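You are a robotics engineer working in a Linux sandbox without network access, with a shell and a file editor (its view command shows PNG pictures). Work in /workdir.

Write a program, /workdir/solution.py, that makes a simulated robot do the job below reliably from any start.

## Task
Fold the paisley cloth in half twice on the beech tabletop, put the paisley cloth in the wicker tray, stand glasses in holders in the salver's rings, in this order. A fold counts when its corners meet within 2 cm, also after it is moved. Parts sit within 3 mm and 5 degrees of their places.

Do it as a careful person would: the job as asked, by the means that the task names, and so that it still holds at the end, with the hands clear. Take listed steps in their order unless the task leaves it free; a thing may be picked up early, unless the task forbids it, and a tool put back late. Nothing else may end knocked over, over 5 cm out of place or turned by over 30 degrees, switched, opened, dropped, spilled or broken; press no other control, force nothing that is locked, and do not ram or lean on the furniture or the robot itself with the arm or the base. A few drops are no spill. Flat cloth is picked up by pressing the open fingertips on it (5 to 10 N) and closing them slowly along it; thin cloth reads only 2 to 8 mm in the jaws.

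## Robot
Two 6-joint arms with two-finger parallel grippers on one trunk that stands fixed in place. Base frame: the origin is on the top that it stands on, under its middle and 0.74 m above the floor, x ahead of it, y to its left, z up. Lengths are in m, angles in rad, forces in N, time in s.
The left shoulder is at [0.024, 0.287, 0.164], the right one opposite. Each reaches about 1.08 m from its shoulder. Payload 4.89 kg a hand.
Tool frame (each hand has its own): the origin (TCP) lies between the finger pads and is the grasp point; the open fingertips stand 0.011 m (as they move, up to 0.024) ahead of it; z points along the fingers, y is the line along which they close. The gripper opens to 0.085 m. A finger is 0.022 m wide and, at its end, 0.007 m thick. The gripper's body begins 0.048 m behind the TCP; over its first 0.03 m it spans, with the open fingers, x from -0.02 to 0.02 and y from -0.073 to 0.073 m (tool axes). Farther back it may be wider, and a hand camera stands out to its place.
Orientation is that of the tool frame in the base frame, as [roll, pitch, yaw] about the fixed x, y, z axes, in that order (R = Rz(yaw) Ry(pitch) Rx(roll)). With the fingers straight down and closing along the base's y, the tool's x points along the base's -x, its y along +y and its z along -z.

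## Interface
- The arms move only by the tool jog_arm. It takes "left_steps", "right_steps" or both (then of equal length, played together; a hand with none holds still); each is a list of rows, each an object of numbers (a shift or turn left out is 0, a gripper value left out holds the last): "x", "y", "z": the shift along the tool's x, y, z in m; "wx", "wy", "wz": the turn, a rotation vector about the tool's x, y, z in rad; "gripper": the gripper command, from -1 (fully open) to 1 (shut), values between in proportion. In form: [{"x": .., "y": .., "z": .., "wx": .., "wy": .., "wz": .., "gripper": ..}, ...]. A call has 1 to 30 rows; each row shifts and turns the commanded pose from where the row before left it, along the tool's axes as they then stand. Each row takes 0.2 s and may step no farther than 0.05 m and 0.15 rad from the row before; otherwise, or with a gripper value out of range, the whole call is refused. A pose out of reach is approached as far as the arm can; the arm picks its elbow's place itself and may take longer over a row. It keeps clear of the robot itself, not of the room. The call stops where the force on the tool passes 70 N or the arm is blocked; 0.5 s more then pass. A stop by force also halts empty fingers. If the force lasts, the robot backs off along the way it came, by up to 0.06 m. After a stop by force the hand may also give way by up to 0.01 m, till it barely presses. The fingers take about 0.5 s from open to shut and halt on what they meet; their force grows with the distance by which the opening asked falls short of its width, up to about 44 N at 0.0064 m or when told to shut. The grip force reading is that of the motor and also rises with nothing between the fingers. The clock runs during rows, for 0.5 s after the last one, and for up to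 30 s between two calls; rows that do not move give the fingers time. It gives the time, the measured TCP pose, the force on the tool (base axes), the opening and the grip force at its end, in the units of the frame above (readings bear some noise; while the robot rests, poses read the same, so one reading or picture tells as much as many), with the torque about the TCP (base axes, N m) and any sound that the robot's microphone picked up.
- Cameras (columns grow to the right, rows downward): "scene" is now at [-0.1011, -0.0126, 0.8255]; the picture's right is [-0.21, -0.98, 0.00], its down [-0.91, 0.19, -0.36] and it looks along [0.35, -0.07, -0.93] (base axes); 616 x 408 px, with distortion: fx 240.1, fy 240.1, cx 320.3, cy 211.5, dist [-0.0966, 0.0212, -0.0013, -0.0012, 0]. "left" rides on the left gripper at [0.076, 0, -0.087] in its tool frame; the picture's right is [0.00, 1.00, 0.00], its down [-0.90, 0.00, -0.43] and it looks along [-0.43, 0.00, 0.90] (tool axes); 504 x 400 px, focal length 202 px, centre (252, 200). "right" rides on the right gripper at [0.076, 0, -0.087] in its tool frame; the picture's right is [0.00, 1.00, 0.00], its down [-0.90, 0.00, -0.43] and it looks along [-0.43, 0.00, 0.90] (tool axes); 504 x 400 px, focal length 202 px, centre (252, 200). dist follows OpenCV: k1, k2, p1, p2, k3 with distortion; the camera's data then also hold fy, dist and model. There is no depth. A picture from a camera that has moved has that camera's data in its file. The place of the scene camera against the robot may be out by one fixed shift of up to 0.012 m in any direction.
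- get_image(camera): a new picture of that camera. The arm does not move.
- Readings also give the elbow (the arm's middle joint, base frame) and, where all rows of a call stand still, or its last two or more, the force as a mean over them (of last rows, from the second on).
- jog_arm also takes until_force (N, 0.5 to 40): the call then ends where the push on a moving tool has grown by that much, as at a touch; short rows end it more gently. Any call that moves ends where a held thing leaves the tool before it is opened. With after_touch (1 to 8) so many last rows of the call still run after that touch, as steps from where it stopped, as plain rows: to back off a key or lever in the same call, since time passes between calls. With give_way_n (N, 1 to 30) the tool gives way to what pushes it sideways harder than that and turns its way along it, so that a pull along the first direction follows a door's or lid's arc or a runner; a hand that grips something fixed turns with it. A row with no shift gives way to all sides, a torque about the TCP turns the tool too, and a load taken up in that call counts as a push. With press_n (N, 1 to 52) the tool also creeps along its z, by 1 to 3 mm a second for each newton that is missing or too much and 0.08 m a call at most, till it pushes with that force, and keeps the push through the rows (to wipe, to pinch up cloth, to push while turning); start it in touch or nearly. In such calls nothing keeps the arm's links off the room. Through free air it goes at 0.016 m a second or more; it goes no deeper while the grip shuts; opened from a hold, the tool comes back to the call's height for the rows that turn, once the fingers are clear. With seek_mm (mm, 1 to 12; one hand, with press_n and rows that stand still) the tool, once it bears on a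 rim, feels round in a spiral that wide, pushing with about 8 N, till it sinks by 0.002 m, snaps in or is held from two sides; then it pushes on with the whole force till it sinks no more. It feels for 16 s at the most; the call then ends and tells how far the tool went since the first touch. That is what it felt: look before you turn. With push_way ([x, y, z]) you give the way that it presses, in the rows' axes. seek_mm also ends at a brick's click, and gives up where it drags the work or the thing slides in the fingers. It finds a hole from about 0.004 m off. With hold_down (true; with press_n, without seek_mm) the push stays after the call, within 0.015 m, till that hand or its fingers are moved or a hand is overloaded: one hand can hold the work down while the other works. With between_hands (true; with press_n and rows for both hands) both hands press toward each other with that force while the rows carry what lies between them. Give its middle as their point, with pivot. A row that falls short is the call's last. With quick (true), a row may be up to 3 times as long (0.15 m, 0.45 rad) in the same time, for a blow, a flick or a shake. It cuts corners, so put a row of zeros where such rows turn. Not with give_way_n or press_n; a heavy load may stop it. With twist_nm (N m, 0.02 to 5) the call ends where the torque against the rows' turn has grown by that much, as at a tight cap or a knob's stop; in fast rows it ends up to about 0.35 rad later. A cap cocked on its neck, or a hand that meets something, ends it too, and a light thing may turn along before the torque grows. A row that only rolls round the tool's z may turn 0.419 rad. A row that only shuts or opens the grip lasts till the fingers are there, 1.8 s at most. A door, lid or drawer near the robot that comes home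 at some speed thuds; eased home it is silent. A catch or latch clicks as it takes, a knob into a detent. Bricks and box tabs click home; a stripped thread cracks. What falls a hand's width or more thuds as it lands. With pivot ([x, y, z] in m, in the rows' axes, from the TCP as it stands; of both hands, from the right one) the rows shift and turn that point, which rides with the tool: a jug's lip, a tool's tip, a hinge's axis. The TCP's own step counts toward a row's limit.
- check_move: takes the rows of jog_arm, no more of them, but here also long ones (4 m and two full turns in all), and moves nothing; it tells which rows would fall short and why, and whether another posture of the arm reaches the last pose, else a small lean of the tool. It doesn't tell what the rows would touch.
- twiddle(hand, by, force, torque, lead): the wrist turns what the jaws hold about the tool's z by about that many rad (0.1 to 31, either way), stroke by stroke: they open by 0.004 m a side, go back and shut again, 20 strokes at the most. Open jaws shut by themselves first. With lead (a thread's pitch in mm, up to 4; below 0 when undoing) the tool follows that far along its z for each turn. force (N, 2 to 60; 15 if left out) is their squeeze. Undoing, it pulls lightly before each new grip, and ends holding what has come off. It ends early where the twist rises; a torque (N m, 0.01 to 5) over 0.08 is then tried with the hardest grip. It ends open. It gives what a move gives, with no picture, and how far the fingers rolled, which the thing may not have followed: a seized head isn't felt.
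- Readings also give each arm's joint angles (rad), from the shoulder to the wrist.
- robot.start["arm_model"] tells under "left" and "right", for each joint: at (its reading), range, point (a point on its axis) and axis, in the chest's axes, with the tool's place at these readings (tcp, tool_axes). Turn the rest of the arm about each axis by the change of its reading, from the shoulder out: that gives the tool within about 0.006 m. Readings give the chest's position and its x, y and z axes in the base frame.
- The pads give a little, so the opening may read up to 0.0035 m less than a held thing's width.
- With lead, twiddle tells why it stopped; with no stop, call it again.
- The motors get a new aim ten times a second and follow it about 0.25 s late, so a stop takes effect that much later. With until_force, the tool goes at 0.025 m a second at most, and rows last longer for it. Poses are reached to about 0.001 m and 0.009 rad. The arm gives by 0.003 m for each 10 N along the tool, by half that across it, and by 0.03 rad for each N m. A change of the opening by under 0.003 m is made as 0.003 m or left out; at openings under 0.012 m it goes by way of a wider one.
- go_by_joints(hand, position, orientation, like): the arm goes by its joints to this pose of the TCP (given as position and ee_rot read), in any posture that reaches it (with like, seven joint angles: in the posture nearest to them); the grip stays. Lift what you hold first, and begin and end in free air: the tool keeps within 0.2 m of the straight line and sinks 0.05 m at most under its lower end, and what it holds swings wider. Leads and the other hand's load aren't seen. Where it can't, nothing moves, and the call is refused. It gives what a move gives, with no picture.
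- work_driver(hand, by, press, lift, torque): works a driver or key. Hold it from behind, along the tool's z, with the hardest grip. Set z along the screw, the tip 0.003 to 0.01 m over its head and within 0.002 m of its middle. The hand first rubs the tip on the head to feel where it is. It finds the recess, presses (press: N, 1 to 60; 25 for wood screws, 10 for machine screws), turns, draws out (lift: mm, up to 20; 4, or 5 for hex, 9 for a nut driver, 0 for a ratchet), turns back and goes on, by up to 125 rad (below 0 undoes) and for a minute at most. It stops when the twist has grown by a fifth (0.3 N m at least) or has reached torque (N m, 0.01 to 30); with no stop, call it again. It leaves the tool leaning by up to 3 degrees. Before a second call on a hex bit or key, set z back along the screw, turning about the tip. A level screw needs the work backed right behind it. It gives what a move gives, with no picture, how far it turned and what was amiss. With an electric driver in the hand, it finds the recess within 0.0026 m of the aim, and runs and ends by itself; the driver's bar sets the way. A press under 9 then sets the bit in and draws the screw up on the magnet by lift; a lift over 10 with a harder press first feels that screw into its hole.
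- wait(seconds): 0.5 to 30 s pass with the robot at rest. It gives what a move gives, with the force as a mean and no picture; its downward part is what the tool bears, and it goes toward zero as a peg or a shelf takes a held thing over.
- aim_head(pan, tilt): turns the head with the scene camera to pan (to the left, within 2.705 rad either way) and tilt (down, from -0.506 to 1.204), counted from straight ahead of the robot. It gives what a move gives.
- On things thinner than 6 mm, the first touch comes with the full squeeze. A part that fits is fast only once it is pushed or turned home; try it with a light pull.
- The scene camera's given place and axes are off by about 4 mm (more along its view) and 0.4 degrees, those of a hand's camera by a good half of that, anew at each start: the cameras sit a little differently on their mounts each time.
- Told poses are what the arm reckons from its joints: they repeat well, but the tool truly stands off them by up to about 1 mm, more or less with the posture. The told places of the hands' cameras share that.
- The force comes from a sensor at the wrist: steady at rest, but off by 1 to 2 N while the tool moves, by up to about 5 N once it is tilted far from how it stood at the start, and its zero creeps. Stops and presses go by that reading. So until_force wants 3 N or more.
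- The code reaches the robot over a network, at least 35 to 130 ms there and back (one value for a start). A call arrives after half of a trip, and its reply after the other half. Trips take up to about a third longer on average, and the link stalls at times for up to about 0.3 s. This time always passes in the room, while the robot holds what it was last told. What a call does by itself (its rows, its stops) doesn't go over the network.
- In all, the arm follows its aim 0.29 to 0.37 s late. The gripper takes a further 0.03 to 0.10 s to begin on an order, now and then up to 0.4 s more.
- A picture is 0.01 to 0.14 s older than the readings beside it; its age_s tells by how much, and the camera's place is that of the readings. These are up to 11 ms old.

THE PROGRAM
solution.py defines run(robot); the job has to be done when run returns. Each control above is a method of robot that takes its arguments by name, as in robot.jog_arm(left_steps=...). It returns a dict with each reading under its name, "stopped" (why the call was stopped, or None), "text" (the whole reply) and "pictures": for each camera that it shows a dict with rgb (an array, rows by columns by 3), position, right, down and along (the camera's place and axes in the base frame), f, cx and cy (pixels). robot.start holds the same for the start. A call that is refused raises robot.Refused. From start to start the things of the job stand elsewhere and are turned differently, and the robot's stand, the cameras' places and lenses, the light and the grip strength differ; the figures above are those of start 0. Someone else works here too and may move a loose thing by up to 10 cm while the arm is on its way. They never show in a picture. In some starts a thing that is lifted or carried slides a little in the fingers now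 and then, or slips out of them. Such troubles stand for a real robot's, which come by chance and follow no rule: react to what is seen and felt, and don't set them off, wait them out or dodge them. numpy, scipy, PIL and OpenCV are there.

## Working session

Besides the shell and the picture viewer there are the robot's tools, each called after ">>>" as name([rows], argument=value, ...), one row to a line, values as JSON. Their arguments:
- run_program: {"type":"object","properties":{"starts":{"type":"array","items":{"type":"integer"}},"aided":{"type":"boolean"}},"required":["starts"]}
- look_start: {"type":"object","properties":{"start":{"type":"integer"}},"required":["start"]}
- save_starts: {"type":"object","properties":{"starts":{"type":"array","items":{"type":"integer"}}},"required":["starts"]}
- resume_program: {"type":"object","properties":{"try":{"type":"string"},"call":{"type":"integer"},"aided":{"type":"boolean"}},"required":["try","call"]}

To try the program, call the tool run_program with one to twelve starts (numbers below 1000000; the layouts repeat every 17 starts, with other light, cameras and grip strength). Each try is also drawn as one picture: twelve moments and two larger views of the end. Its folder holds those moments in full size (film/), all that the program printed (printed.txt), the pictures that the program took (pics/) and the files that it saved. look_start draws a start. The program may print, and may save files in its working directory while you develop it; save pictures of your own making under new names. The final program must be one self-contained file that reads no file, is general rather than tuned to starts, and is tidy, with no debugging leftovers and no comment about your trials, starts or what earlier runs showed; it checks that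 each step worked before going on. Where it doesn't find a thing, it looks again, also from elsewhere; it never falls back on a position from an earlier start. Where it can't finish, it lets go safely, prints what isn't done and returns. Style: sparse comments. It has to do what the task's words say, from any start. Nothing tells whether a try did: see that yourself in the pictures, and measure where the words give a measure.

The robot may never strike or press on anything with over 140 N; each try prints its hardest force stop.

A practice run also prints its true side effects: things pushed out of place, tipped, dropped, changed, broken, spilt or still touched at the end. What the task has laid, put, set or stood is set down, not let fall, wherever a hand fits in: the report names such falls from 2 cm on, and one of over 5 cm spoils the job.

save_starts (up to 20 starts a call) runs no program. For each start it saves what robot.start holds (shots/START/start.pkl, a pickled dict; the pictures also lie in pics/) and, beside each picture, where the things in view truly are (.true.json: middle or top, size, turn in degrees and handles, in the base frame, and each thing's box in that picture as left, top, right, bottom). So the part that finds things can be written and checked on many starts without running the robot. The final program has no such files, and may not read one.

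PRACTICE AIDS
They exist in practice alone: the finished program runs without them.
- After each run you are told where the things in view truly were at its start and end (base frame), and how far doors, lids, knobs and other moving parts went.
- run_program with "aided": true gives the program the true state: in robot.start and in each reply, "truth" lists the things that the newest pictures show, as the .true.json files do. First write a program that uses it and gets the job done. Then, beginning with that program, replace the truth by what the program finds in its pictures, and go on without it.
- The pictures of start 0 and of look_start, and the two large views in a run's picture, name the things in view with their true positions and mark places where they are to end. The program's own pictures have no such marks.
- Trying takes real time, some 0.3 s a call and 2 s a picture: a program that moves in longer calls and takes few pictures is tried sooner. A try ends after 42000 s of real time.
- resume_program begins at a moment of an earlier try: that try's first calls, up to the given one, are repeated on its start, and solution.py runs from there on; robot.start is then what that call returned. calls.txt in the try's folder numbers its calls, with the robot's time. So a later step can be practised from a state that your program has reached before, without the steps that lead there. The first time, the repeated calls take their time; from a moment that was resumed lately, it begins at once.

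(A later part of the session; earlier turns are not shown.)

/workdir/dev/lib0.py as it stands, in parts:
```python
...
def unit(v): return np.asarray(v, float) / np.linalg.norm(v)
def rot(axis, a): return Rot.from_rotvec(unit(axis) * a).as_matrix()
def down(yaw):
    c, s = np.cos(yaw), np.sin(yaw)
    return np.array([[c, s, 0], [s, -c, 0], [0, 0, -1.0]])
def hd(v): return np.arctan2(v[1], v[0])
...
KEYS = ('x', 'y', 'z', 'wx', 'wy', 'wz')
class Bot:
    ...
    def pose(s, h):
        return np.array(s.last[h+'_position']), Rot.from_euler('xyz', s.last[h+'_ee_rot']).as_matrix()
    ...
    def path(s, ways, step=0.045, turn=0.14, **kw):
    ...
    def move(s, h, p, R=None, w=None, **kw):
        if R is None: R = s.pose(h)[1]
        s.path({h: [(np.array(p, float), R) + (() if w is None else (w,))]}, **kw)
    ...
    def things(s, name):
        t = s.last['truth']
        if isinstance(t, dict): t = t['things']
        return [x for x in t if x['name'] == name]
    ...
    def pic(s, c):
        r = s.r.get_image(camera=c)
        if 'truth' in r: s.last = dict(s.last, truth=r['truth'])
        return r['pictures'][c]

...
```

```bash
cd /workdir && ls runs shots shots/0 shots/0/pics && cat shots/0/pics/*scene*.true.json | head -150
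```

```text
runs:
002_start1
003_start0
004_start5
005_start13
005_start14
005_start5
005_start6
006_start13
006_start14
007_start13
007_start14
008_start13
008_start14
008_start15
008_start3
008_start5
008_start7
009_start1
009_start13
009_start2
009_start3
009_start4
009_start5
009_start6
009_start7
010_start13
010_start3
010_start4
010_start5
010_start6
010_start7

shots:
0
1
10
11
12
13
14
15
16
2
3
4
5
6
7
8
9

shots/0:
pics
start.pkl

shots/0/pics:
000_left.json
000_left.png
000_left.true.json
000_right.json
000_right.png
000_right.true.json
000_scene.json
000_scene.png
000_scene.true.json
{"time_s": 0.0, "things": [{"name": "paisley cloth", "centre": [0.388, 0.091, 0.001], "corners": [[0.637, 0.052, 0.001], [0.351, 0.336, 0.001], [0.142, 0.119, 0.001], [0.428, -0.165, 0.001]], "top_z": 0.002, "own_corners": [[0.428, -0.165, 0.001], [0.637, 0.052, 0.001], [0.351, 0.336, 0.001], [0.142, 0.119, 0.001]], "lies_open": 1.0, "box": [205, 124, 330, 238]}, {"name": "beech tabletop", "top": [0.177, 0.106, 0.0], "size": [0.78, 1.18], "yaw": -45.0}, {"name": "bread tray", "top": [0.656, 0.267, 0.005], "size": [0.222, 0.272], "yaw": 47.0}, {"name": "tea salver", "centre": [0.263, -0.265, 0.006], "size": [0.234, 0.104, 0.011], "yaw": 44.0, "tilt": 0, "foot_top_z": [0.0, 0.011], "box": [336, 166, 390, 205]}, {"name": "silver glass holder", "centre": [0.097, -0.203, 0.029], "size": [0.047, 0.072, 0.042], "yaw": 45.0, "tilt": 0, "foot_top_z": [0.008, 0.05], "box": [353, 220, 369, 241]}, {"name": "ruby glass", "centre": [0.032, -0.138, 0.047], "size": [0.047, 0.045, 0.078], "yaw": 45.0, "tilt": 0, "foot_top_z": [0.008, 0.086], "box": [343, 241, 358, 259]}, {"name": "silver glass holder", "centre": [0.15, -0.15, 0.029], "size": [0.047, 0.072, 0.042], "yaw": 45.0, "tilt": 0, "foot_top_z":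 [0.008, 0.05], "box": [334, 209, 349, 229]}, {"name": "ruby glass", "centre": [0.085, -0.085, 0.047], "size": [0.047, 0.045, 0.078], "yaw": 45.0, "tilt": 0, "foot_top_z": [0.008, 0.086], "box": [322, 228, 337, 247]}, {"name": "silver glass holder", "centre": [0.246, -0.069, 0.027], "size": [0.047, 0.072, 0.042], "yaw": -135.0, "tilt": 18, "foot_top_z": [-0.001, 0.054], "box": [308, 187, 325, 206]}, {"name": "ruby glass", "centre": [0.138, -0.032, 0.047], "size": [0.047, 0.045, 0.078], "yaw": 45.0, "tilt": 0, "foot_top_z": [0.008, 0.086], "box": [303, 216, 318, 236]}, {"name": "wicker tray", "centre": [0.656, 0.267, 0.018], "size": [0.23, 0.28, 0.035], "yaw": 47.0, "tilt": 0, "foot_top_z": [0.0, 0.035], "box": [175, 93, 259, 165]}]}
```

View /workdir/start0/pics/000_scene.png

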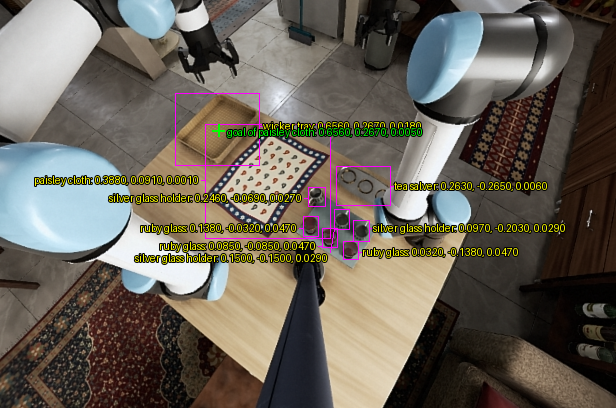

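```bash
cd /workdir && cat dev/summ.py dev/mont.py dev/crop.py; python3 - <<'E'
import json,numpy as np,glob
U=np.array([1,1,0])/2**.5;V=np.array([-1,1,0])/2**.5
for k in range(17):
    seen={}
    for c in ('scene','left','right'):
        for t in json.load(open(f'shots/{k}/pics/000_{c}.true.json'))['things']:
            if 'centre' in t and t['name'] not in('paisley cloth',):
                seen[(t['name'],tuple(t['centre']))]=t
    print(k, end=' ')
    for (n,c),t in sorted(seen.items(),key=lambda x:(x[0][0],np.array(x[0][1])@U)):
        c=np.array(c); print(f"{n.split()[-1][:3]}({c@U*1000:.0f},{c@V*1000:.0f},{t['yaw']:.0f}{','+str(t['tilt']) if t['tilt'] else ''})",end=' ')
    print()
E
```

```text
import json,pickle,numpy as np,cv2
ims=[]
for s in range(17):
    t=json.load(open(f'shots/{s}/pics/000_scene.true.json'))
    st=pickle.load(open(f'shots/{s}/start.pkl','rb'))
    print('---',s,st['left_position'],st['right_position'],st['head pan, tilt'],st['pictures']['scene']['position'],st['pictures']['scene']['f'],st['pictures']['left']['f'],st['pictures']['left']['rgb'].shape, st['arm_model']['left']['point'][0])
    for th in t['things']:
        if 'corners' in th:
            c=np.array(th['own_corners']);print(th['name'],th['centre'],np.round(np.linalg.norm(c-np.roll(c,-1,0),axis=1),3),np.round(np.degrees(np.arctan2(*(c[1]-c[0])[1::-1]))))
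        else: print('  ',th['name'],th.get('centre',th.get('top')),th['size'],th['yaw'],th.get('tilt'),th.get('foot_top_z'))
    im=st['pictures']['scene']['rgb']
    ims.append(cv2.resize(im[70:300,140:440,::-1],None,fx=2,fy=2,interpolation=cv2.INTER_CUBIC))
ims.append(ims[0]*0)
for k in range(2):
    cv2.imwrite(f'dev/m{k}.png',np.vstack([np.hstack(ims[k*9+i*3:k*9+i*3+3]) for i in range(3)]))
import sys,cv2,numpy as np
# mont.py out cols scale files...
out,cols,sc=sys.argv[1],int(sys.argv[2]),float(sys.argv[3])
ims=[]
for f in sys.argv[4:]:
    im=cv2.imread(f); im=cv2.resize(im,None,fx=sc,fy=sc,interpolation=cv2.INTER_CUBIC if sc>1 else cv2.INTER_AREA)
    cv2.putText(im,f.split('/')[-1][:-4],(3,14),0,0.5,(0,255,255),1); ims.append(im)
H=max(i.shape[0] for i in ims);W=max(i.shape[1] for i in ims)
rows=-(-len(ims)//cols)
M=np.zeros((rows*H,cols*W,3),np.uint8)
for k,i in enumerate(ims): M[k//cols*H:k//cols*H+i.shape[0],k%cols*W:k%cols*W+i.shape[1]]=i
cv2.imwrite(out,M)
import sys,cv2,numpy as np
# crop.py out cols scale x0 y0 x1 y1 files...
out,cols,sc=sys.argv[1],int(sys.argv[2]),float(sys.argv[3]); x0,y0,x1,y1=map(int,sys.argv[4:8])
ims=[]
for f in sys.argv[8:]:
    im=cv2.imread(f)[y0:y1,x0:x1]; im=cv2.resize(im,None,fx=sc,fy=sc,interpolation=cv2.INTER_CUBIC if sc>1 else cv2.INTER_AREA)
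    cv2.putText(im,f.split('/')[-1][:-4],(3,14),0,0.5,(0,255,255),1); ims.append(im)
H=max(i.shape[0] for i in ims);W=max(i.shape[1] for i in ims)
rows=-(-len(ims)//cols)
M=np.zeros((rows*H,cols*W,3),np.uint8)
for k,i in enumerate(ims): M[k//cols*H:k//cols*H+i.shape[0],k%cols*W:k%cols*W+i.shape[1]]=i
cv2.imwrite(out,M)
0 gla(-75,-120,45) gla(0,-120,45) gla(75,-120,45) hol(-75,-212,45) hol(-0,-212,45) hol(125,-223,-135,18) sal(-1,-373,44) tra(653,-275,47) 
1 gla(-117,-115,42) gla(-42,-118,42) gla(70,-122,133) hol(-121,-207,42) hol(-45,-211,42) hol(29,-214,42) sal(-35,-368,44) tra(588,-234,45) 
2 gla(-124,-120,45) gla(-49,-120,45) gla(25,-120,45) hol(-125,-213,45) hol(-50,-213,45) hol(25,-213,45) sal(-62,-362,44) tra(589,-269,53) 
3 gla(-8,-115,42) gla(67,-120,42) gla(142,-124,42) hol(-13,-208,42) hol(62,-212,42) hol(137,-216,42) sal(35,-363,46) tra(687,-246,33) 
4 gla(-124,-120,45) gla(-49,-120,45) gla(25,-120,45) hol(-125,-213,45) hol(-50,-213,45) hol(25,-213,45) sal(-64,-371,43) tra(570,-270,43) 
5 gla(-75,-120,45) gla(0,-120,45) gla(75,-120,45) hol(-75,-212,45) hol(-0,-212,45) hol(75,-212,45) sal(-4,-364,42) tra(619,-276,44) 
6 gla(-124,-120,45) gla(-49,-120,45) gla(25,-120,45) hol(-125,-213,45) hol(-50,-213,45) hol(25,-213,45) sal(-18,-362,49) tra(600,-247,44) 
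7 gla(-124,-120,45) gla(-49,-120,45) gla(25,-120,45) hol(-125,-213,45) hol(-50,-213,45) hol(25,-213,45) sal(-50,-340,45) tra(593,-233,35) 
8 gla(-125,-120,45) gla(-50,-120,45) gla(131,-95,-45,86) hol(-125,-213,45) hol(-50,-213,45) hol(81,-202,-161,19) sal(-28,-362,44) tra(604,-216,48) 
9 gla(-123,-117,44) gla(-48,-119,44) gla(28,-120,44) hol(-124,-210,44) hol(-49,-211,44) hol(25,-212,44) sal(-14,-352,44) tra(581,-266,40) 
10 gla(-83,-113,38) gla(-9,-122,38) gla(171,-158,138,87) hol(-94,-206,38) hol(-20,-214,38) hol(103,-238,-125,16) sal(-13,-371,47) tra(634,-253,59) 
11 gla(-125,-120,45) gla(-50,-120,45) gla(131,-122,-58,86) hol(-125,-213,45) hol(-50,-213,45) hol(88,-233,98,15) sal(-45,-362,48) tra(595,-240,52) 
12 gla(-25,-120,45) gla(50,-120,45) gla(229,-100,-54,86) hol(-25,-213,45) hol(50,-213,45) hol(125,-213,45) sal(75,-352,40) tra(699,-261,46) 
13 gla(-2,-115,44) gla(73,-117,44) gla(148,-118,44) hol(-4,-208,44) hol(71,-209,44) hol(146,-210,44) sal(30,-366,46) tra(680,-265,46) 
14 gla(-25,-120,45) gla(50,-120,45) gla(125,-120,45) hol(-25,-213,45) hol(50,-213,45) hol(125,-213,45) sal(61,-351,42) tra(698,-286,44) 
15 gla(-25,-120,45) gla(50,-120,45) gla(125,-120,45) hol(-25,-213,45) hol(50,-213,45) hol(125,-213,45) sal(37,-370,42) tra(695,-261,46) 
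16 gla(-124,-120,45) gla(-49,-120,45) gla(25,-120,45) hol(-125,-213,45) hol(-50,-213,45) hol(25,-213,45) sal(-42,-346,44) tra(583,-272,54) 
```

```bash
cd /workdir && python3 - <<'E'
import pickle,numpy as np
np.set_printoptions(suppress=True,precision=4,linewidth=160)
st=pickle.load(open('shots/4/start.pkl','rb'))
print(st.keys())
for h in('left','right'):
    print(h)
    for k,v in st['arm_model'][h].items(): print(k,np.array(v))
print(st['text'][:1500])
E
python3 dev/crop.py dev/m.png 3 4 300 150 460 280 shots/4/pics/000_scene.png shots/2/pics/000_scene.png shots/7/pics/000_scene.png shots/8/pics/000_scene.png shots/10/pics/000_scene.png shots/14/pics/000_scene.png; ls runs/004_start5/pics runs/003_start0/pics
```

```text
dict_keys(['stopped', 'text', 'time', 'left_position', 'left_ee_rot', 'left_force', 'left_torque', 'left_grip_width', 'left_finger_force', 'left_joint angles', 'left_elbow', 'right_position', 'right_ee_rot', 'right_force', 'right_torque', 'right_grip_width', 'right_finger_force', 'right_joint angles', 'right_elbow', 'chest position', 'chest axes', 'head pan, tilt', 'pictures', 'arm_model'])
left
at [0.4742 0.3547 0.     1.4125 1.7673 1.5704 0.4751]
range [[-2.9671  2.9671]
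 [-1.6581  1.9548]
 [ 0.      0.    ]
 [ 0.0349  2.8623]
 [-1.1519  4.7648]
 [-2.9671  2.9671]
 [-3.0543  3.0543]]
point [[ 0.06    0.42    0.    ]
 [-0.003   0.2972  0.    ]
 [-0.003   0.2972  0.    ]
 [ 0.1881  0.3464  0.3986]
 [ 0.5301  0.1708  0.3221]
 [ 0.4721  0.0578  0.3221]
 [ 0.5611  0.0121  0.2221]]
axis [[ 0.      0.     -1.    ]
 [ 0.4567  0.8896  0.    ]
 [ 0.      0.      0.    ]
 [ 0.4567  0.8896  0.    ]
 [-0.4567 -0.8896  0.    ]
 [ 0.8896 -0.4567  0.0002]
 [ 0.      0.0003  1.    ]]
slides [False False False False False False False]
tcp [0.5611 0.0121 0.0801]
tool_axes [[-1.     -0.0008  0.    ]
 [-0.0008  1.     -0.0003]
 [ 0.     -0.0003 -1.    ]]
right
at [-0.4513  0.0091  0.      1.8549  1.864   1.571  -0.4512]
range [[-2.9671  2.9671]
 [-1.6581  1.9548]
 [ 0.      0.    ]
 [ 0.0349  2.8623]
 [-1.1519  4.7648]
 [-2.9671  2.9671]
 [-3.0543  3.0543]]
point [[ 0.06   -0.42    0.    ]
 [ 0.1202 -0.2958  0.    ]
 [ 0.1202 -0.2958  0.    ]
 [ 0.0665 -0.4154  0.425 ]
 [ 0.4042 -0.5791  0.3117]
 [ 0.4596 -0.4648  0.3117]
 [ 0.5496 -0.5084  0.2117]]
axis [[ 0.      0.      1.    ]
 [ 0.4362  0.8998  0.    ]
 [ 0.      0.      0.    ]
 [ 0.4362  0.8998  0.    ]
 [-0.4362 -0.8998  0.    ]
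 [-0.8998  0.4362  0.    ]
 [-0.0001 -0.0002 -1.    ]]
slides [False False False False False False False]
tcp [ 0.5496 -0.5085  0.0697]
tool_axes [[-1.      0.0002  0.0001]
 [ 0.0002  1.     -0.0002]
 [-0.0001 -0.0002 -1.    ]]
time: 0.0
left_position: [0.5612, 0.0123, 0.244]
left_ee_rot: [3.142, 0.0, -3.14]
left_force: [0.0, 0.0, 0.0]
left_torque: [0.0, 0.0, 0.0]
left_grip_width: 0.0851
left_finger_force: 0.0
left_joint angles: [0.475, 0.354, 0.0, 1.412, 1.768, 1.571, 0.475]
left_elbow: [0.1881, 0.3459, 0.5631]
right_position: [0.55, -0.5083, 0.2335]
right_ee_rot: [-3.141, 0.0, -3.141]
right_force: [0.0, 0.0, 0.0]
right_torque: [0.0, 0.0, 0.0]
right_grip_width: 0.0851
right_finger_force: 0.1
right_joint angles: [-0.452, 0.009, 0.0, 1.855, 1.864, 1.571, -0.452]
right_elbow: [0.0669, -0.4153, 0.5891]
chest position: [0.0001, -0.0001, 0.164]
chest axes: [[1.0, 0.0004, 0.0], [-0.0004, 1.0, 0.0], [0.0, 0.0, 1.0]]
head pan, tilt: [-0.319, 1.197]
runs/003_start0/pics:
000_left.json
000_left.png
000_right.json
000_right.png
000_scene.json
000_scene.png
002_right.json
002_right.png
004_right.json
004_right.png
005_scene.json
005_scene.png
008_right.json
008_right.png
012_right.json
012_right.png
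014_right.json
014_right.png
018_right.json
018_right.png
020_right.json
020_right.png
021_scene.json
021_scene.png
023_right.json
023_right.png
024_scene.json
024_scene.png

runs/004_start5/pics:
000_left.json
000_left.png
000_right.json
000_right.png
000_scene.json
000_scene.png
005_right.json
005_right.png
008_right.json
008_right.png
010_right.json
010_right.png
015_right.json
015_right.png
021_right.json
021_right.png
024_right.json
024_right.png
026_right.json
026_right.png
030_right.json
030_right.png
```

View /workdir/dev/m.png

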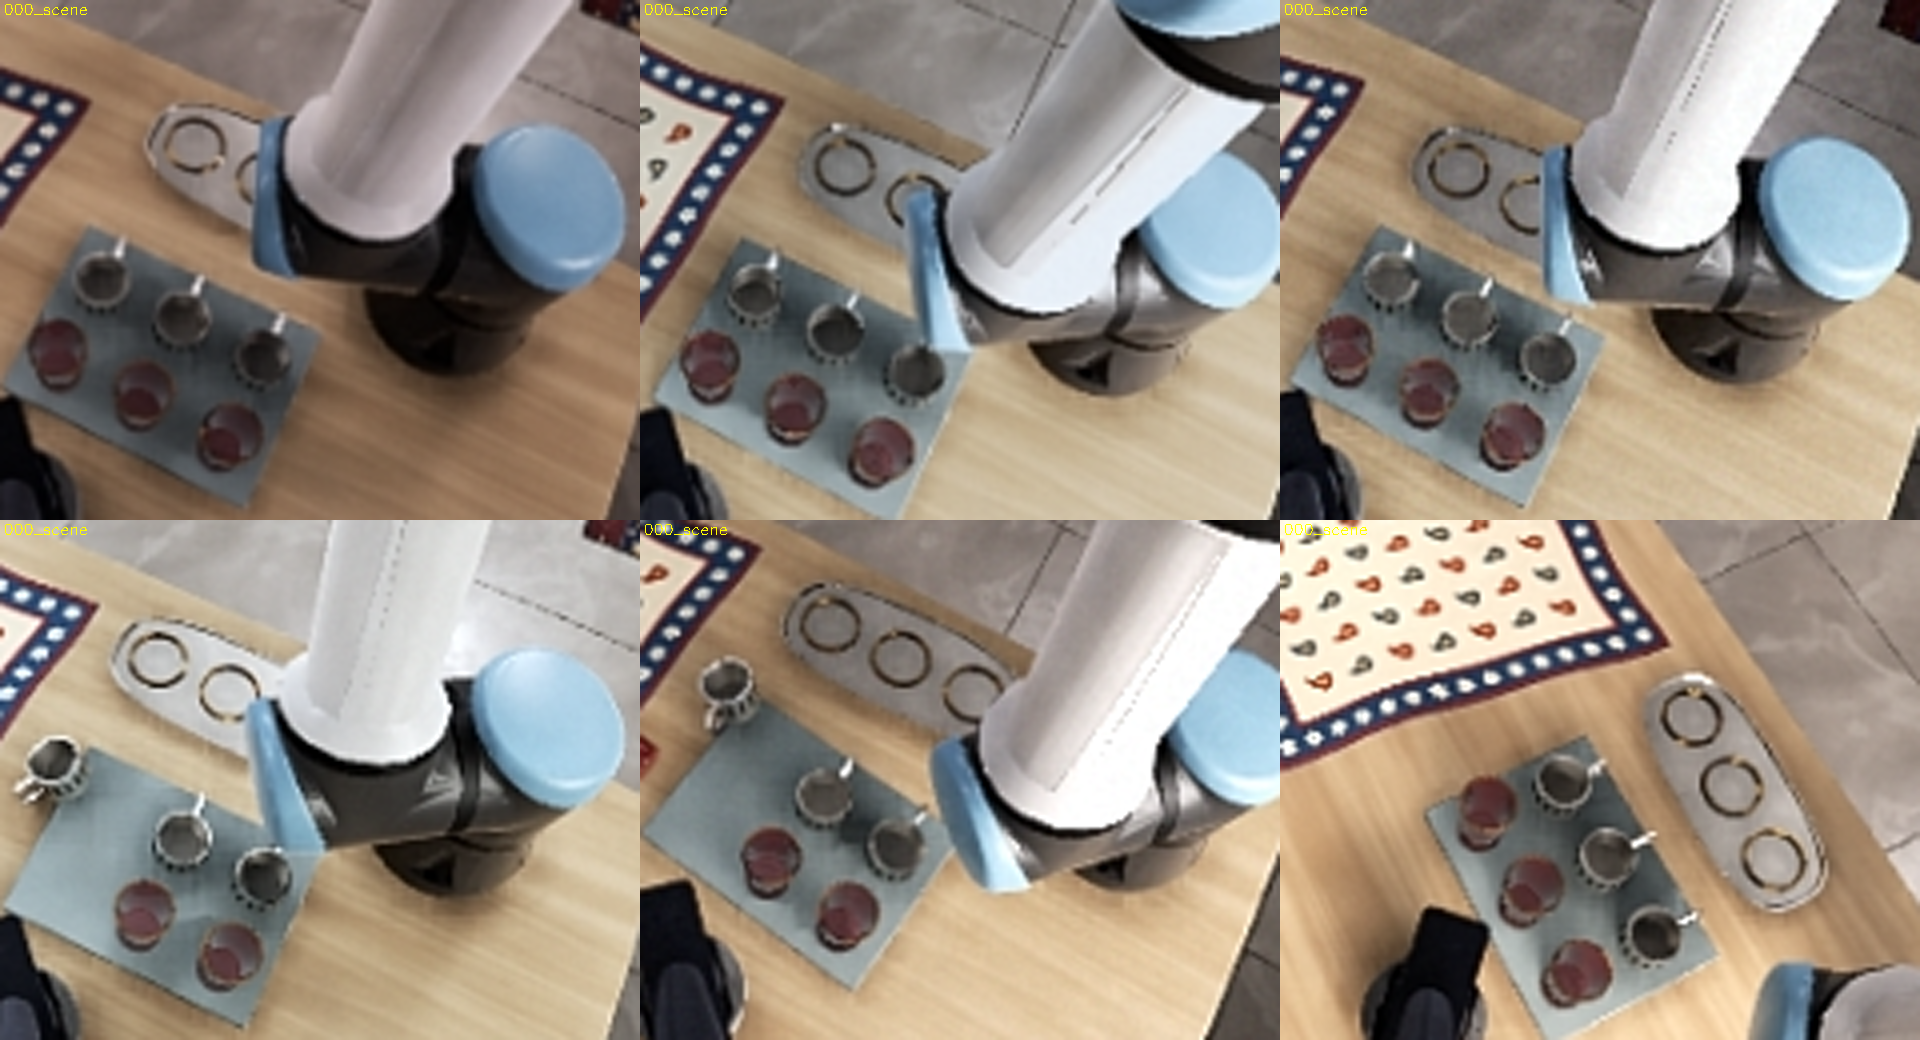

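```bash
cd /workdir && cat runs/003_start0/printed.txt | head -40; python3 dev/mont.py dev/m.png 4 1 runs/003_start0/pics/0{02,04,08,12,14,18,20,23}_right.png
```

```text
dict_keys(['stopped', 'text', 'time', 'left_position', 'left_ee_rot', 'left_force', 'left_torque', 'left_grip_width', 'left_finger_force', 'left_joint angles', 'left_elbow', 'right_position', 'right_ee_rot', 'right_force', 'right_torque', 'right_grip_width', 'right_finger_force', 'right_joint angles', 'right_elbow', 'chest position', 'chest axes', 'head pan, tilt', 'truth', 'pictures', 'arm_model'])
right [ 0.35 -0.15  0.25] err [-0.2 -0.4  0.2] [-0.002  0.003  0.001] None 2.6 [0.407, -0.265, 0.0, 2.047, 1.784, 1.574, 0.407] [] 6.66
time: 2.6
left_position: [0.5408, 0.1495, 0.3358]
left_ee_rot: [3.141, 0.0, -3.142]
left_force: [-0.2, -0.2, 0.0]
left_torque: [0.02, -0.03, 0.0]
left_grip_width: 0.0853
left_finger_force: 0.1
left_joint angles: [0.267, 0.101, 0.0, 1.492, 1.593, 1.571, 0.267]
left_elbow: [0.1, 0.402, 0.587]
right_position: [0.3498, -0.1504, 0.2502]
right_ee_rot: [-3.14, 0.003, -3.141]
right_force: [0.1, 0.2, 0.4]
right_torque: [-0.03, 0.01, 0.0]
right_grip_width: 0.0853
right_finger_force: 0.0
right_joint angles: [0.407, -0.265, 0.0, 2.047, 1.784, 1.574, 0.407]
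right_elbow: [-0.0451, -0.4581, 0.5741]
right joints allow a turn about the tool's z of: [2.618, -3.316]
chest position: [0.0, -0.0001, 0.1639]
chest axes: [[1.0, 0.0, 0.0], [0.0, 1.0, 0.0], [0.0, 0.0, 1.0]]
head pan, tilt: [-0.209, 1.206]
dict_keys(['stopped', 'text', 'time', 'left_position', 'left_ee_rot', 'left_force', 'left_torque', 'left_grip_width', 'left_finger_force', 'left_joint angles', 'left_elbow', 'right_position', 'right_ee_rot', 'right_force', 'right_torque', 'right_grip_width', 'right_finger_force', 'right_joint angles', 'right_elbow', "right joints allow a turn about the tool's z of", 'chest position', 'chest axes', 'head pan, tilt', 'truth', 'pictures'])
dict_keys(['stopped', 'text', 'taken', 'truth', 'pictures']) taken
right [ 0.25 -0.13  0.15] err [-0.5 -0.2  0.2] [-0.     0.002  0.001] None 4.3 [0.595, -0.312, 0.0, 2.351, 2.039, 1.573, 0.595] [] 4.58
right [ 0.3  -0.26  0.15] err [-0.5  0.5 -0.1] [ 0.004 -0.003  0.001] None 6.2 [0.105, -0.517, 0.0, 2.456, 1.937, 1.567, 0.105] [] 4.12
right [ 0.3  -0.26  0.07] err [ 0.4 -0.3  0. ] [-0.002 -0.005  0.   ] None 7.4 [0.105, -0.346, 0.0, 2.613, 2.262, 1.571, 0.103] [] 3.45
right [ 0.3  -0.26  0.15] err [-0.3 -0.3 -0.1] [-0.001  0.005 -0.   ] None 8.7 [0.105, -0.522, 0.0, 2.461, 1.944, 1.571, 0.105] [] 3.14
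right [ 0.15 -0.15  0.15] err [0.1 0.6 0.1] [-0.002 -0.003 -0.003] None 10.7 [0.761, -0.527, 0.0, 2.459, 1.929, 1.573, -0.021] [] 6.33
right [ 0.15 -0.15  0.11] err [ 0.1 -0.4  0.7] [0.007 0.002 0.005] None 11.7 [0.752, -0.471, 0.0, 2.548, 2.079, 1.564, -0.038] [] 3.26
right [ 0.15 -0.15  0.15] err [ 0.   0.7 -0.9] [-0.006  0.002 -0.004] None 12.8 [0.766, -0.527, 0.0, 2.464, 1.939, 1.576, -0.014] [] 2.35
right [ 0.15 -0.15  0.15] err [0.  0.2 0.7] [0.006 0.005 0.   ] None 16.0 [0.754, -0.531, 0.0, 2.459, 1.923, 1.566, -1.602] [] 8.56
right [ 0.097 -0.203  0.15 ] err [ 0.3  0.3 -0.9] [-0.004 -0.002  0.   ] None 17.3 [0.749, -0.827, 0.0, 2.553, 1.73, 1.573, -1.606] [] 3.68
right [ 0.032 -0.138  0.15 ] err [ 0.2 -0.6  0.1] [ 0.002 -0.005  0.   ] None 19.0 [1.18, -0.536, 0.0, 2.464, 1.925, 1.574, -1.176] [] 4.59
```

View /workdir/dev/m.png

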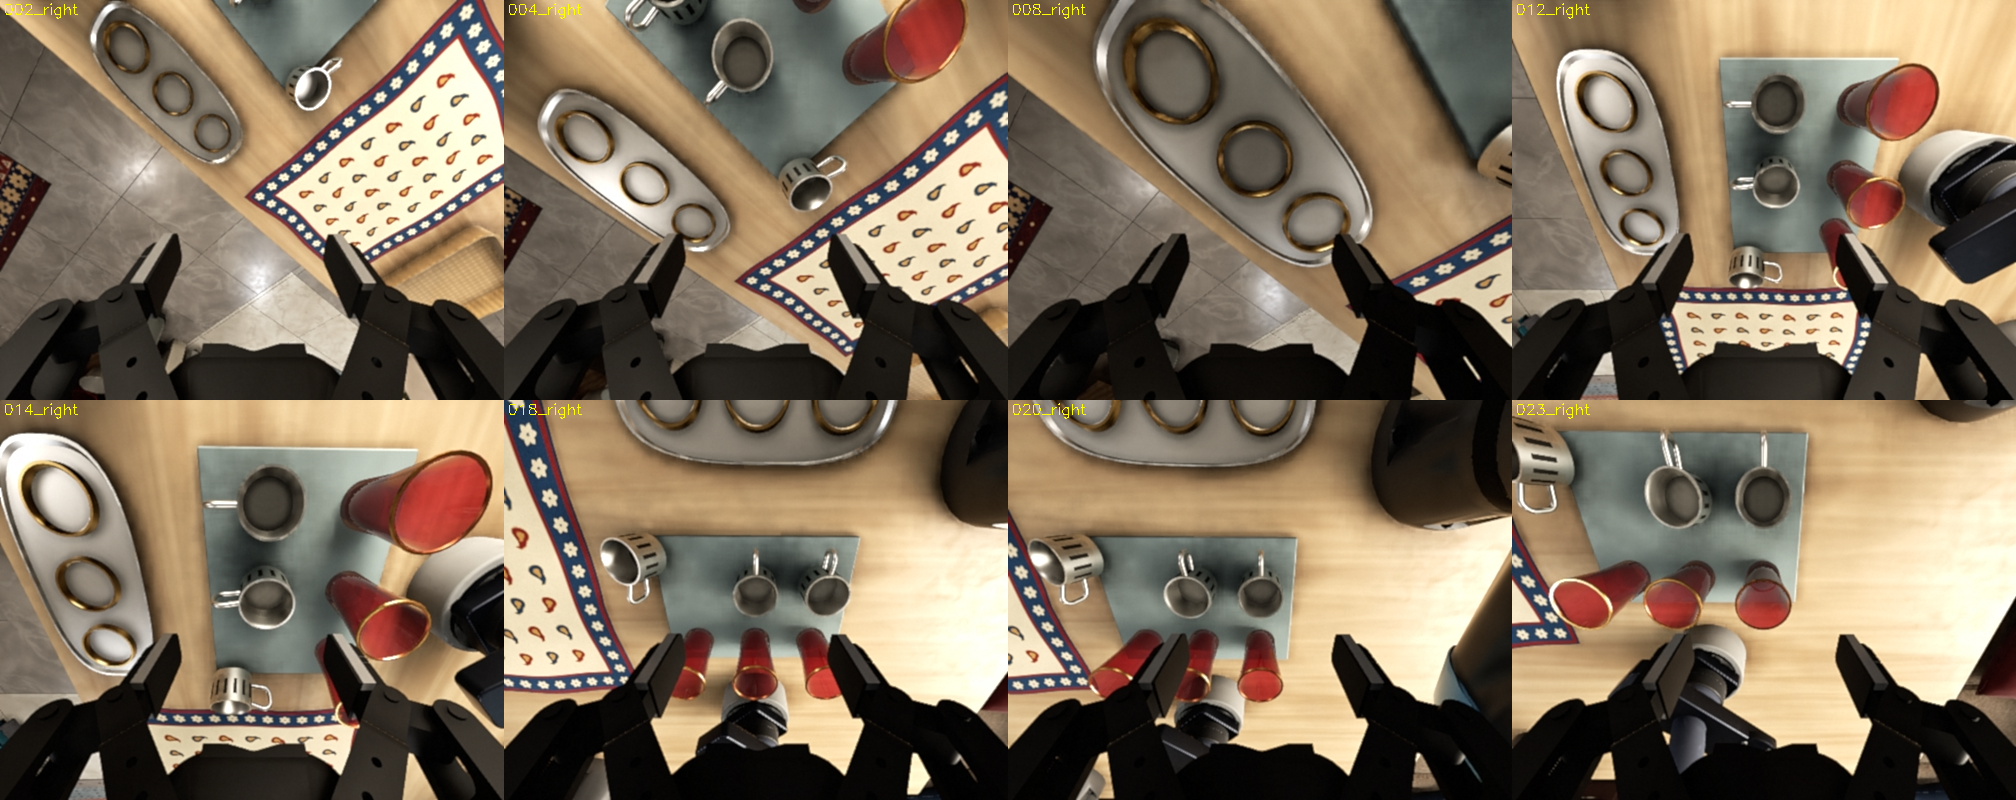

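```bash
cd /workdir && grep -l check_move runs/*/calls.txt; grep -h -i -A3 "check" runs/*/printed.txt | head -30; head -20 runs/010_start4/calls.txt; cat runs/003_start0/pics/008_right.json; cat runs/003_start0/pics/021_scene.json
```

```text
1 4.2 s jog_arm
2 6.0 s jog_arm
3 7.5 s jog_arm
4 13.7 s jog_arm
5 17.7 s jog_arm
6 19.8 s jog_arm
7 21.7 s jog_arm
8 23.9 s jog_arm
9 25.4 s jog_arm
10 27.2 s jog_arm
11 29.5 s jog_arm
12 30.7 s jog_arm
13 35.0 s jog_arm
14 35.1 s get_image
15 36.7 s jog_arm
16 36.7 s get_image
17 41.1 s jog_arm
18 41.2 s get_image
19 42.5 s jog_arm
20 44.4 s jog_arm
{"position": [0.2248, -0.2604, 0.1571], "right": [-0.0005, 1.0, -0.0005], "down": [0.9041, 0.0006, 0.4273], "along": [0.4273, -0.0002, -0.9041], "f": 202.4, "cx": 252.0, "cy": 200.0, "age_s": 0.116}{"position": [-0.1011, -0.0126, 0.8255], "right": [-0.2086, -0.978, 0.0], "down": [-0.9134, 0.1948, -0.3574], "along": [0.3496, -0.0746, -0.9339], "f": 240.1, "cx": 320.3, "cy": 211.5, "fy": 240.1, "dist": [-0.0966, 0.0212, -0.0013, -0.0012, 0], "model": "radial", "age_s": 0.102}
```

```bash
cd /workdir && cat > dev/g0.py <<'E'

import pickle
U = unit([1, 1, 0]); V = unit([-1, 1, 0])
def rowsfor(p0, R0, ways):
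    rows = []
    for p, R in ways:
        rows.append(dict(zip(KEYS, map(float, [*(R0.T@(p-p0)), *Rot.from_matrix(R0.T@R).as_rotvec()])))); p0, R0 = p, R
    return rows
def probe(b, h, tg, out, tag, tilts):
    p0, R0 = b.pose(h); y0 = hd(R0[:, 0])
    for name, p in tg.items():
        for k in range(8):
            yaw = k*np.pi/4
            for tl in tilts:
                d = (yaw-y0+np.pi) % (2*np.pi)-np.pi
                R = down(yaw)@rot([0, 1, 0], np.radians(tl))
                mid = p0*[0, 0, 1]+(p0+p)/2*[1, 1, 0]
                rows = rowsfor(p0, R0, [(mid, down(y0+d/2)), (p+0.11*Z, R), (p, R)])
                r = b.r.check_move(**{h+'_steps': rows})
                out.append((tag, h, name, k, tl, {a: c for a, c in r.items() if a != 'pictures'}))
def run(robot):
    b = Bot(robot); out = []
    s = b.things('tea salver')[0]; a = np.radians(s['yaw']); su = np.array([np.cos(a), np.sin(a), 0]); C = np.array(s['centre'])*[1, 1, 0]
    hs = sorted((np.array(t['centre'])*[1, 1, 0] for t in b.things('silver glass holder')), key=lambda p: p@U)
    gs = sorted((np.array(t['centre'])*[1, 1, 0] for t in b.things('ruby glass')), key=lambda p: p@U)
    tg = {f'r{i}': C+(i-1)*0.068*su+0.04*Z for i in range(3)}
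    tg.update({'h0': hs[0]+0.04*Z, 'h1': hs[1]+0.04*Z, 'g0': gs[0]+0.07*Z, 'g2': gs[2]+0.07*Z})
    b.move('left', [0.45, 0.45, 0.3]); b.move('right', [0.3, -0.2, 0.2], down(np.pi)); b.st('right')
    probe(b, 'right', tg, out, 'a', (0, -30, 30, -50))
    print(out[0]); print(out[-1])
    B = np.array([0.06, -0.42, 0])
    b.path({'right': [(B+0.42*np.array([np.cos(t), np.sin(t), 0])+0.3*Z, down(np.pi+t)) for t in np.radians([0, -30, -60, -90, -120])]})
    print(b.last['right_joint angles'])
    b.pic('scene')
    b.move('left', [0.35, 0.1, 0.25], down(np.pi*0.8)); b.move('left', [0.28, -0.2, 0.2], down(np.pi*0.55)); b.st('left'); print(b.last['left_joint angles'])
    b.pic('scene'); b.pic('left')
    probe(b, 'left', tg, out, 'b', (0,))
    pickle.dump(out, open('probe.pkl', 'wb'))
E
cat dev/lib0.py dev/g0.py > solution.py
```

```text
(no output)
```

>>> run_program(starts=[4,5], aided=true)

```text
start 4: the program ran to its end; ended at 37 s after 288 calls; force stops 0; side effects: none; picture: runs/011_start4/film.png
truly, at the start (base frame, m): paisley cloth middle [0.328, 0.078, 0.001], its own corners [[0.35, -0.18, 0.001], [0.574, 0.022, 0.001], [0.308, 0.324, 0.001], [0.084, 0.122, 0.001]], 100% lying open; beech tabletop top [0.141, 0.071, 0.0], turned -45.0 degrees; bread tray top [0.594, 0.212, 0.005], turned 43.0 degrees; tea salver middle [0.217, -0.307, 0.006], turned 43.0 degrees; silver glass holder middle [0.062, -0.239, 0.029], turned 45.0 degrees; ruby glass middle [-0.003, -0.173, 0.047], turned 45.0 degrees; silver glass holder middle [0.115, -0.186, 0.029], turned 45.0 degrees; ruby glass middle [0.05, -0.12, 0.047], turned 45.0 degrees; silver glass holder middle [0.168, -0.133, 0.029], turned 45.0 degrees; ruby glass middle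 [0.103, -0.067, 0.047], turned 45.0 degrees; wicker tray middle [0.594, 0.212, 0.018], turned 43.0 degrees
truly, at the end (base frame, m): paisley cloth middle [0.328, 0.078, 0.001], its own corners [[0.35, -0.18, 0.001], [0.574, 0.022, 0.001], [0.308, 0.324, 0.001], [0.084, 0.122, 0.001]], 100% lying open; beech tabletop top [0.141, 0.071, 0.0], turned -45.0 degrees; bread tray top [0.594, 0.212, 0.005], turned 43.0 degrees; tea salver middle [0.217, -0.307, 0.006], turned 43.0 degrees; silver glass holder middle [0.062, -0.239, 0.029], turned 45.0 degrees; ruby glass middle [-0.003, -0.173, 0.047], turned 45.0 degrees; silver glass holder middle [0.115, -0.186, 0.029], turned 45.0 degrees; ruby glass middle [0.05, -0.12, 0.047], turned 45.0 degrees; silver glass holder middle [0.168, -0.133, 0.029], turned 45.0 degrees; ruby glass middle [0.103, -0.067, 0.047], turned 45.0 degrees; tea glass board middle [0.085, -0.156, 0.004], turned 45.0 degrees
s', 'centre': [0.103, -0.067, 0.047], 'size': [0.047, 0.045, 0.078], 'yaw': 45.0, 'tilt': 0, 'foot_top_z': [0.008, 0.086]}, {'name': 'tea glass board', 'centre': [0.085, -0.156, 0.004], 'size': [0.23, 0.17, 0.008], 'yaw': 45.0, 'tilt': 0, 'foot_top_z': [0.0, 0.008]}, {'name': 'wicker tray', 'centre': [0.594, 0.212, 0.018], 'size': [0.23, 0.28, 0.035], 'yaw': 43.0, 'tilt': 0, 'foot_top_z': [0.0, 0.035]}]})
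('a', 'right', 'g2', 7, -50, {'stopped': None, 'text': 'every row is in reach', 'every row is in reach': '', 'truth': [{'name': 'paisley cloth', 'centre': [0.328, 0.078, 0.001], 'corners': [[0.308, 0.324, 0.001], [0.084, 0.122, 0.001], [0.35, -0.18, 0.001], [0.574, 0.022, 0.001]], 'top_z': 0.002, 'own_corners': [[0.35, -0.18, 0.001], [0.574, 0.022, 0.001], [0.308, 0.324, 0.001], [0.084, 0.122, 0.001]], 'lies_open': 1.0}, {'name': 'beech tabletop', 'top': [0.141, 0.071, 0.0], 'size': [0.78, 1.18], 'yaw': -45.0}, {'name': 'bread tray', 'top': [0.594, 0.212, 0.005], 'size': [0.222, 0.272], 'yaw': 43.0}, {'name': 'tea salver', 'centre': [0.217, -0.307, 0.006], 'size': [0.234, 0.104, 0.011], 'yaw': 43.0, 'tilt': 0, 'foot_top_z': [0.0, 0.011]}, {'name': 'silver glass holder', 'centre': [0.062, -0.239, 0.029], 'size': [0.047, 0.072, 0.042], 'yaw': 45.0, 'tilt': 0, 'foot_top_z': [0.008, 0.05]}, {'name': 'ruby glass', 'centre': [-0.003, -0.173, 0.047], 'size': [0.047, 0.045, 0.078], 'yaw': 45.0, 'tilt': 0, 'foot_top_z': [0.008, 0.086]}, {'name': 'silver glass holder', 'centre': [0.115, -0.186, 0.029], 'size': [0.047, 0.072, 0.042], 'yaw': 45.0, 'tilt': 0, 'foot_top_z': [0.008, 0.05]}, {'name': 'ruby glass', 'centre': [0.05, -0.12, 0.047], 'size': [0.047, 0.045, 0.078], 'yaw': 45.0, 'tilt': 0, 'foot_top_z': [0.008, 0.086]}, {'name': 'silver glass holder', 'centre': [0.168, -0.133, 0.029], 'size': [0.047, 0.072, 0.042], 'yaw': 45.0, 'tilt': 0, 'foot_top_z': [0.008, 0.05]}, {'name': 'ruby glass', 'centre': [0.103, -0.067, 0.047], 'size': [0.047, 0.045, 0.078], 'yaw': 45.0, 'tilt': 0, 'foot_top_z': [0.008, 0.086]}, {'name': 'tea glass board', 'centre': [0.085, -0.156, 0.004], 'size': [0.23, 0.17, 0.008], 'yaw': 45.0, 'tilt': 0, 'foot_top_z': [0.0, 0.008]}, {'name': 'wicker tray', 'centre':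 [0.594, 0.212, 0.018], 'size': [0.23, 0.28, 0.035], 'yaw': 43.0, 'tilt': 0, 'foot_top_z': [0.0, 0.035]}]})
[-2.419, -0.222, 0.0, 1.887, 1.665, 1.573, -0.325]
 left t 32.6 p [0.279, -0.2007, 0.2025] F [-0.1, -0.1, 0.2] w 0.0851 gf 0.1
[1.026, 0.403, 0.0, 1.457, 1.868, 1.569, -0.389]

start 5: the program ran to its end; ended at 33 s after 288 calls; force stops 0; side effects: none; picture: runs/011_start5/film.png
truly, at the start (base frame, m): paisley cloth middle [0.353, 0.098, 0.001], its own corners [[0.414, -0.153, 0.001], [0.604, 0.081, 0.001], [0.295, 0.339, 0.001], [0.105, 0.105, 0.001]], 100% lying open; beech tabletop top [0.177, 0.106, 0.0], turned -45.0 degrees; bread tray top [0.633, 0.243, 0.005], turned 44.0 degrees; tea salver middle [0.255, -0.26, 0.006], turned 42.0 degrees; silver glass holder middle [0.097, -0.203, 0.029], turned 45.0 degrees; ruby glass middle [0.032, -0.138, 0.047], turned 45.0 degrees; silver glass holder middle [0.15, -0.15, 0.029], turned 45.0 degrees; ruby glass middle [0.085, -0.085, 0.047], turned 45.0 degrees; silver glass holder middle [0.203, -0.097, 0.029], turned 45.0 degrees; ruby glass middle [0.138, -0.032, 0.047], turned 45.0 degrees; wicker tray middle [0.633, 0.243, 0.018], turned 44.0 degrees
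truly, at the end (base frame, m): paisley cloth middle [0.353, 0.098, 0.001], its own corners [[0.414, -0.153, 0.001], [0.604, 0.081, 0.001], [0.295, 0.339, 0.001], [0.105, 0.105, 0.001]], 100% lying open; beech tabletop top [0.177, 0.106, 0.0], turned -45.0 degrees; bread tray top [0.633, 0.243, 0.005], turned 44.0 degrees; tea salver middle [0.255, -0.26, 0.006], turned 42.0 degrees; silver glass holder middle [0.097, -0.203, 0.029], turned 45.0 degrees; ruby glass middle [0.032, -0.138, 0.047], turned 45.0 degrees; silver glass holder middle [0.15, -0.15, 0.029], turned 45.0 degrees; ruby glass middle [0.085, -0.085, 0.047], turned 45.0 degrees; silver glass holder middle [0.203, -0.097, 0.029], turned 45.0 degrees; ruby glass middle [0.138, -0.032, 0.047], turned 45.0 degrees; tea glass board middle [0.12, -0.12, 0.004], turned 45.0 degrees
ass', 'centre': [0.138, -0.032, 0.047], 'size': [0.047, 0.045, 0.078], 'yaw': 45.0, 'tilt': 0, 'foot_top_z': [0.008, 0.086]}, {'name': 'tea glass board', 'centre': [0.12, -0.12, 0.004], 'size': [0.23, 0.17, 0.008], 'yaw': 45.0, 'tilt': 0, 'foot_top_z': [0.0, 0.008]}, {'name': 'wicker tray', 'centre': [0.633, 0.243, 0.018], 'size': [0.23, 0.28, 0.035], 'yaw': 44.0, 'tilt': 0, 'foot_top_z': [0.0, 0.035]}]})
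('a', 'right', 'g2', 7, -50, {'stopped': None, 'text': 'every row is in reach', 'every row is in reach': '', 'truth': [{'name': 'paisley cloth', 'centre': [0.353, 0.098, 0.001], 'corners': [[0.604, 0.081, 0.001], [0.295, 0.339, 0.001], [0.105, 0.105, 0.001], [0.414, -0.153, 0.001]], 'top_z': 0.002, 'own_corners': [[0.414, -0.153, 0.001], [0.604, 0.081, 0.001], [0.295, 0.339, 0.001], [0.105, 0.105, 0.001]], 'lies_open': 1.0}, {'name': 'beech tabletop', 'top': [0.177, 0.106, 0.0], 'size': [0.78, 1.18], 'yaw': -45.0}, {'name': 'bread tray', 'top': [0.633, 0.243, 0.005], 'size': [0.222, 0.272], 'yaw': 44.0}, {'name': 'tea salver', 'centre': [0.255, -0.26, 0.006], 'size': [0.234, 0.104, 0.011], 'yaw': 42.0, 'tilt': 0, 'foot_top_z': [0.0, 0.011]}, {'name': 'silver glass holder', 'centre': [0.097, -0.203, 0.029], 'size': [0.047, 0.072, 0.042], 'yaw': 45.0, 'tilt': 0, 'foot_top_z': [0.008, 0.05]}, {'name': 'ruby glass', 'centre': [0.032, -0.138, 0.047], 'size': [0.047, 0.045, 0.078], 'yaw': 45.0, 'tilt': 0, 'foot_top_z': [0.008, 0.086]}, {'name': 'silver glass holder', 'centre': [0.15, -0.15, 0.029], 'size': [0.047, 0.072, 0.042], 'yaw': 45.0, 'tilt': 0, 'foot_top_z': [0.008, 0.05]}, {'name': 'ruby glass', 'centre': [0.085, -0.085, 0.047], 'size': [0.047, 0.045, 0.078], 'yaw': 45.0, 'tilt': 0, 'foot_top_z': [0.008, 0.086]}, {'name': 'silver glass holder', 'centre': [0.203, -0.097, 0.029], 'size': [0.047, 0.072, 0.042], 'yaw': 45.0, 'tilt': 0, 'foot_top_z': [0.008, 0.05]}, {'name': 'ruby glass', 'centre': [0.138, -0.032, 0.047], 'size': [0.047, 0.045, 0.078], 'yaw': 45.0, 'tilt': 0, 'foot_top_z': [0.008, 0.086]}, {'name': 'tea glass board', 'centre': [0.12, -0.12, 0.004], 'size': [0.23, 0.17, 0.008], 'yaw': 45.0, 'tilt': 0, 'foot_top_z': [0.0, 0.008]}, {'name': 'wicker tray', 'centre':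 [0.633, 0.243, 0.018], 'size': [0.23, 0.28, 0.035], 'yaw': 44.0, 'tilt': 0, 'foot_top_z': [0.0, 0.035]}]})
[-2.416, -0.218, 0.0, 1.885, 1.667, 1.576, -0.325]
 left t 29.1 p [0.2788, -0.1995, 0.2002] F [0.5, 0.7, -0.2] w 0.0853 gf 0.0
[1.028, 0.407, 0.0, 1.452, 1.855, 1.574, -0.386]
```

```bash
cd /workdir && python3 - <<'E'
import pickle,collections,re
for s in (4,5):
    o=pickle.load(open(f'runs/011_start{s}/probe.pkl','rb'))
    cnt=collections.Counter(re.sub(r'[-\d.]+','#',x[5]['text']) for x in o)
    if s==4:
        for k,v in cnt.most_common(8): print(v,k[:400])
        print([x[5]['text'] for x in o if 'every' not in x[5]['text']][:2])
    T=collections.defaultdict(str)
    for tag,h,n,k,tl,r in o:
        t=r['text']; T[(h,n,tl)]+='.' if t.startswith('every') else ('3' if 'row 2' not in t and 'row 1' not in t and 'rows' not in t else 'X')
    last=None
    for k,v in T.items():
        if k[:2]!=last: print('\n',s,k[0],k[1],end=' ')
        last=k[:2]; print(k[2],v,end='  ')
E
python3 dev/mont.py dev/m.png 3 1 runs/011_start4/pics/2*.png runs/011_start5/pics/2*.png
```

```text
138 every row is in reach
52 right hand would fall short: row #, # (row #: the arm would meet the robot's body; short by # m and # rad; no clear posture reaches the last pose from here; it does with the tool turned by [#, #, #] rad about the base axes)
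37 right hand would fall short: row #, # (row #: the arm would meet the robot's body; short by # m and # rad; no clear posture reaches the last pose from here)
15 right hand would fall short: row # (row #: the arm would meet the robot's body; short by # m and # rad; no clear posture reaches the last pose from here; it does with the tool turned by [#, #, #] rad about the base axes)
13 right hand would fall short: row #, # (row #: joint # at its end (# is at the shoulder); short by # m and # rad; another posture of the arm reaches the last pose)
9 right hand would fall short: row # (row #: the arm would meet the robot's body; short by # m and # rad; another posture of the arm reaches the last pose)
4 right hand would fall short: row #, # (row #: the arm would meet the robot's body; short by # m and # rad; another posture of the arm reaches the last pose)
4 left hand would fall short: row #, # (row #: the arm would meet the other arm; short by # m and # rad; no clear posture reaches the last pose from here)
["right hand would fall short: row 2, 3 (row 2: the arm would meet the robot's body; short by 0.068 m and 0.942 rad; no clear posture reaches the last pose from here; it does with the tool turned by [-0.524, 0.0, 0.0] rad about the base axes)", "right hand would fall short: row 2, 3 (row 2: the arm would meet the robot's body; short by 0.086 m and 1.239 rad; no clear posture reaches the last pose from here; it does with the tool turned by [-0.227, 0.0, 0.14] rad about the base axes)"]

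 4 right r0 0 XXXXXXXX  -30 XXXXXXXX  30 XXXXXXXX  -50 X.XXXXXX  
 4 right r1 0 XXX33XX3  -30 X..3XXXX  30 XXXX...3  -50 X..3XXXX  
 4 right r2 0 ........  -30 ....3XX.  30 3XX.....  -50 3...XXX.  
 4 right h0 0 X3XXXXXX  -30 XX..3XXX  30 3XXXX...  -50 XX..3XXX  
 4 right h1 0 .X......  -30 .X..3XXX  30 3XXX....  -50 .X.X3XXX  
 4 right g0 0 .X......  -30 3X...3XX  30 .XXX3...  -50 XXX..3XX  
 4 right g2 0 .X......  -30 .X.3..3.  30 .X3....3  -50 .X.X.3X.  
 4 left r0 0 33XXXXXX  
 4 left r1 0 ........  
 4 left r2 0 ........  
 4 left h0 0 ........  
 4 left h1 0 ........  
 4 left g0 0 ........  
 4 left g2 0 ........  
 5 right r0 0 3XX3XXX3  -30 ...3XXXX  30 XXXX...3  -50 X..3XXXX  
 5 right r1 0 X.......  -30 X...3XX.  30 XXX.....  -50 X...XXX.  
 5 right r2 0 X.......  -30 X...33..  30 X3......  -50 X...XX3.  
 5 right h0 0 X3333333  -30 XX..3XXX  30 XXXX....  -50 XX.33XXX  
 5 right h1 0 XX......  -30 XX...X3.  30 XX3.....  -50 XX.3.XX3  
 5 right g0 0 XX......  -30 XX3X.333  30 XX33...X  -50 XX3X.XXX  
 5 right g2 0 XX......  -30 XX..3...  30 XX......  -50 XX33X.X.  
 5 left r0 0 ........  
 5 left r1 0 ........  
 5 left r2 0 ........  
 5 left h0 0 ........  
 5 left h1 0 ........  
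 5 left g0 0 ........  
 5 left g2 0 ........  
```

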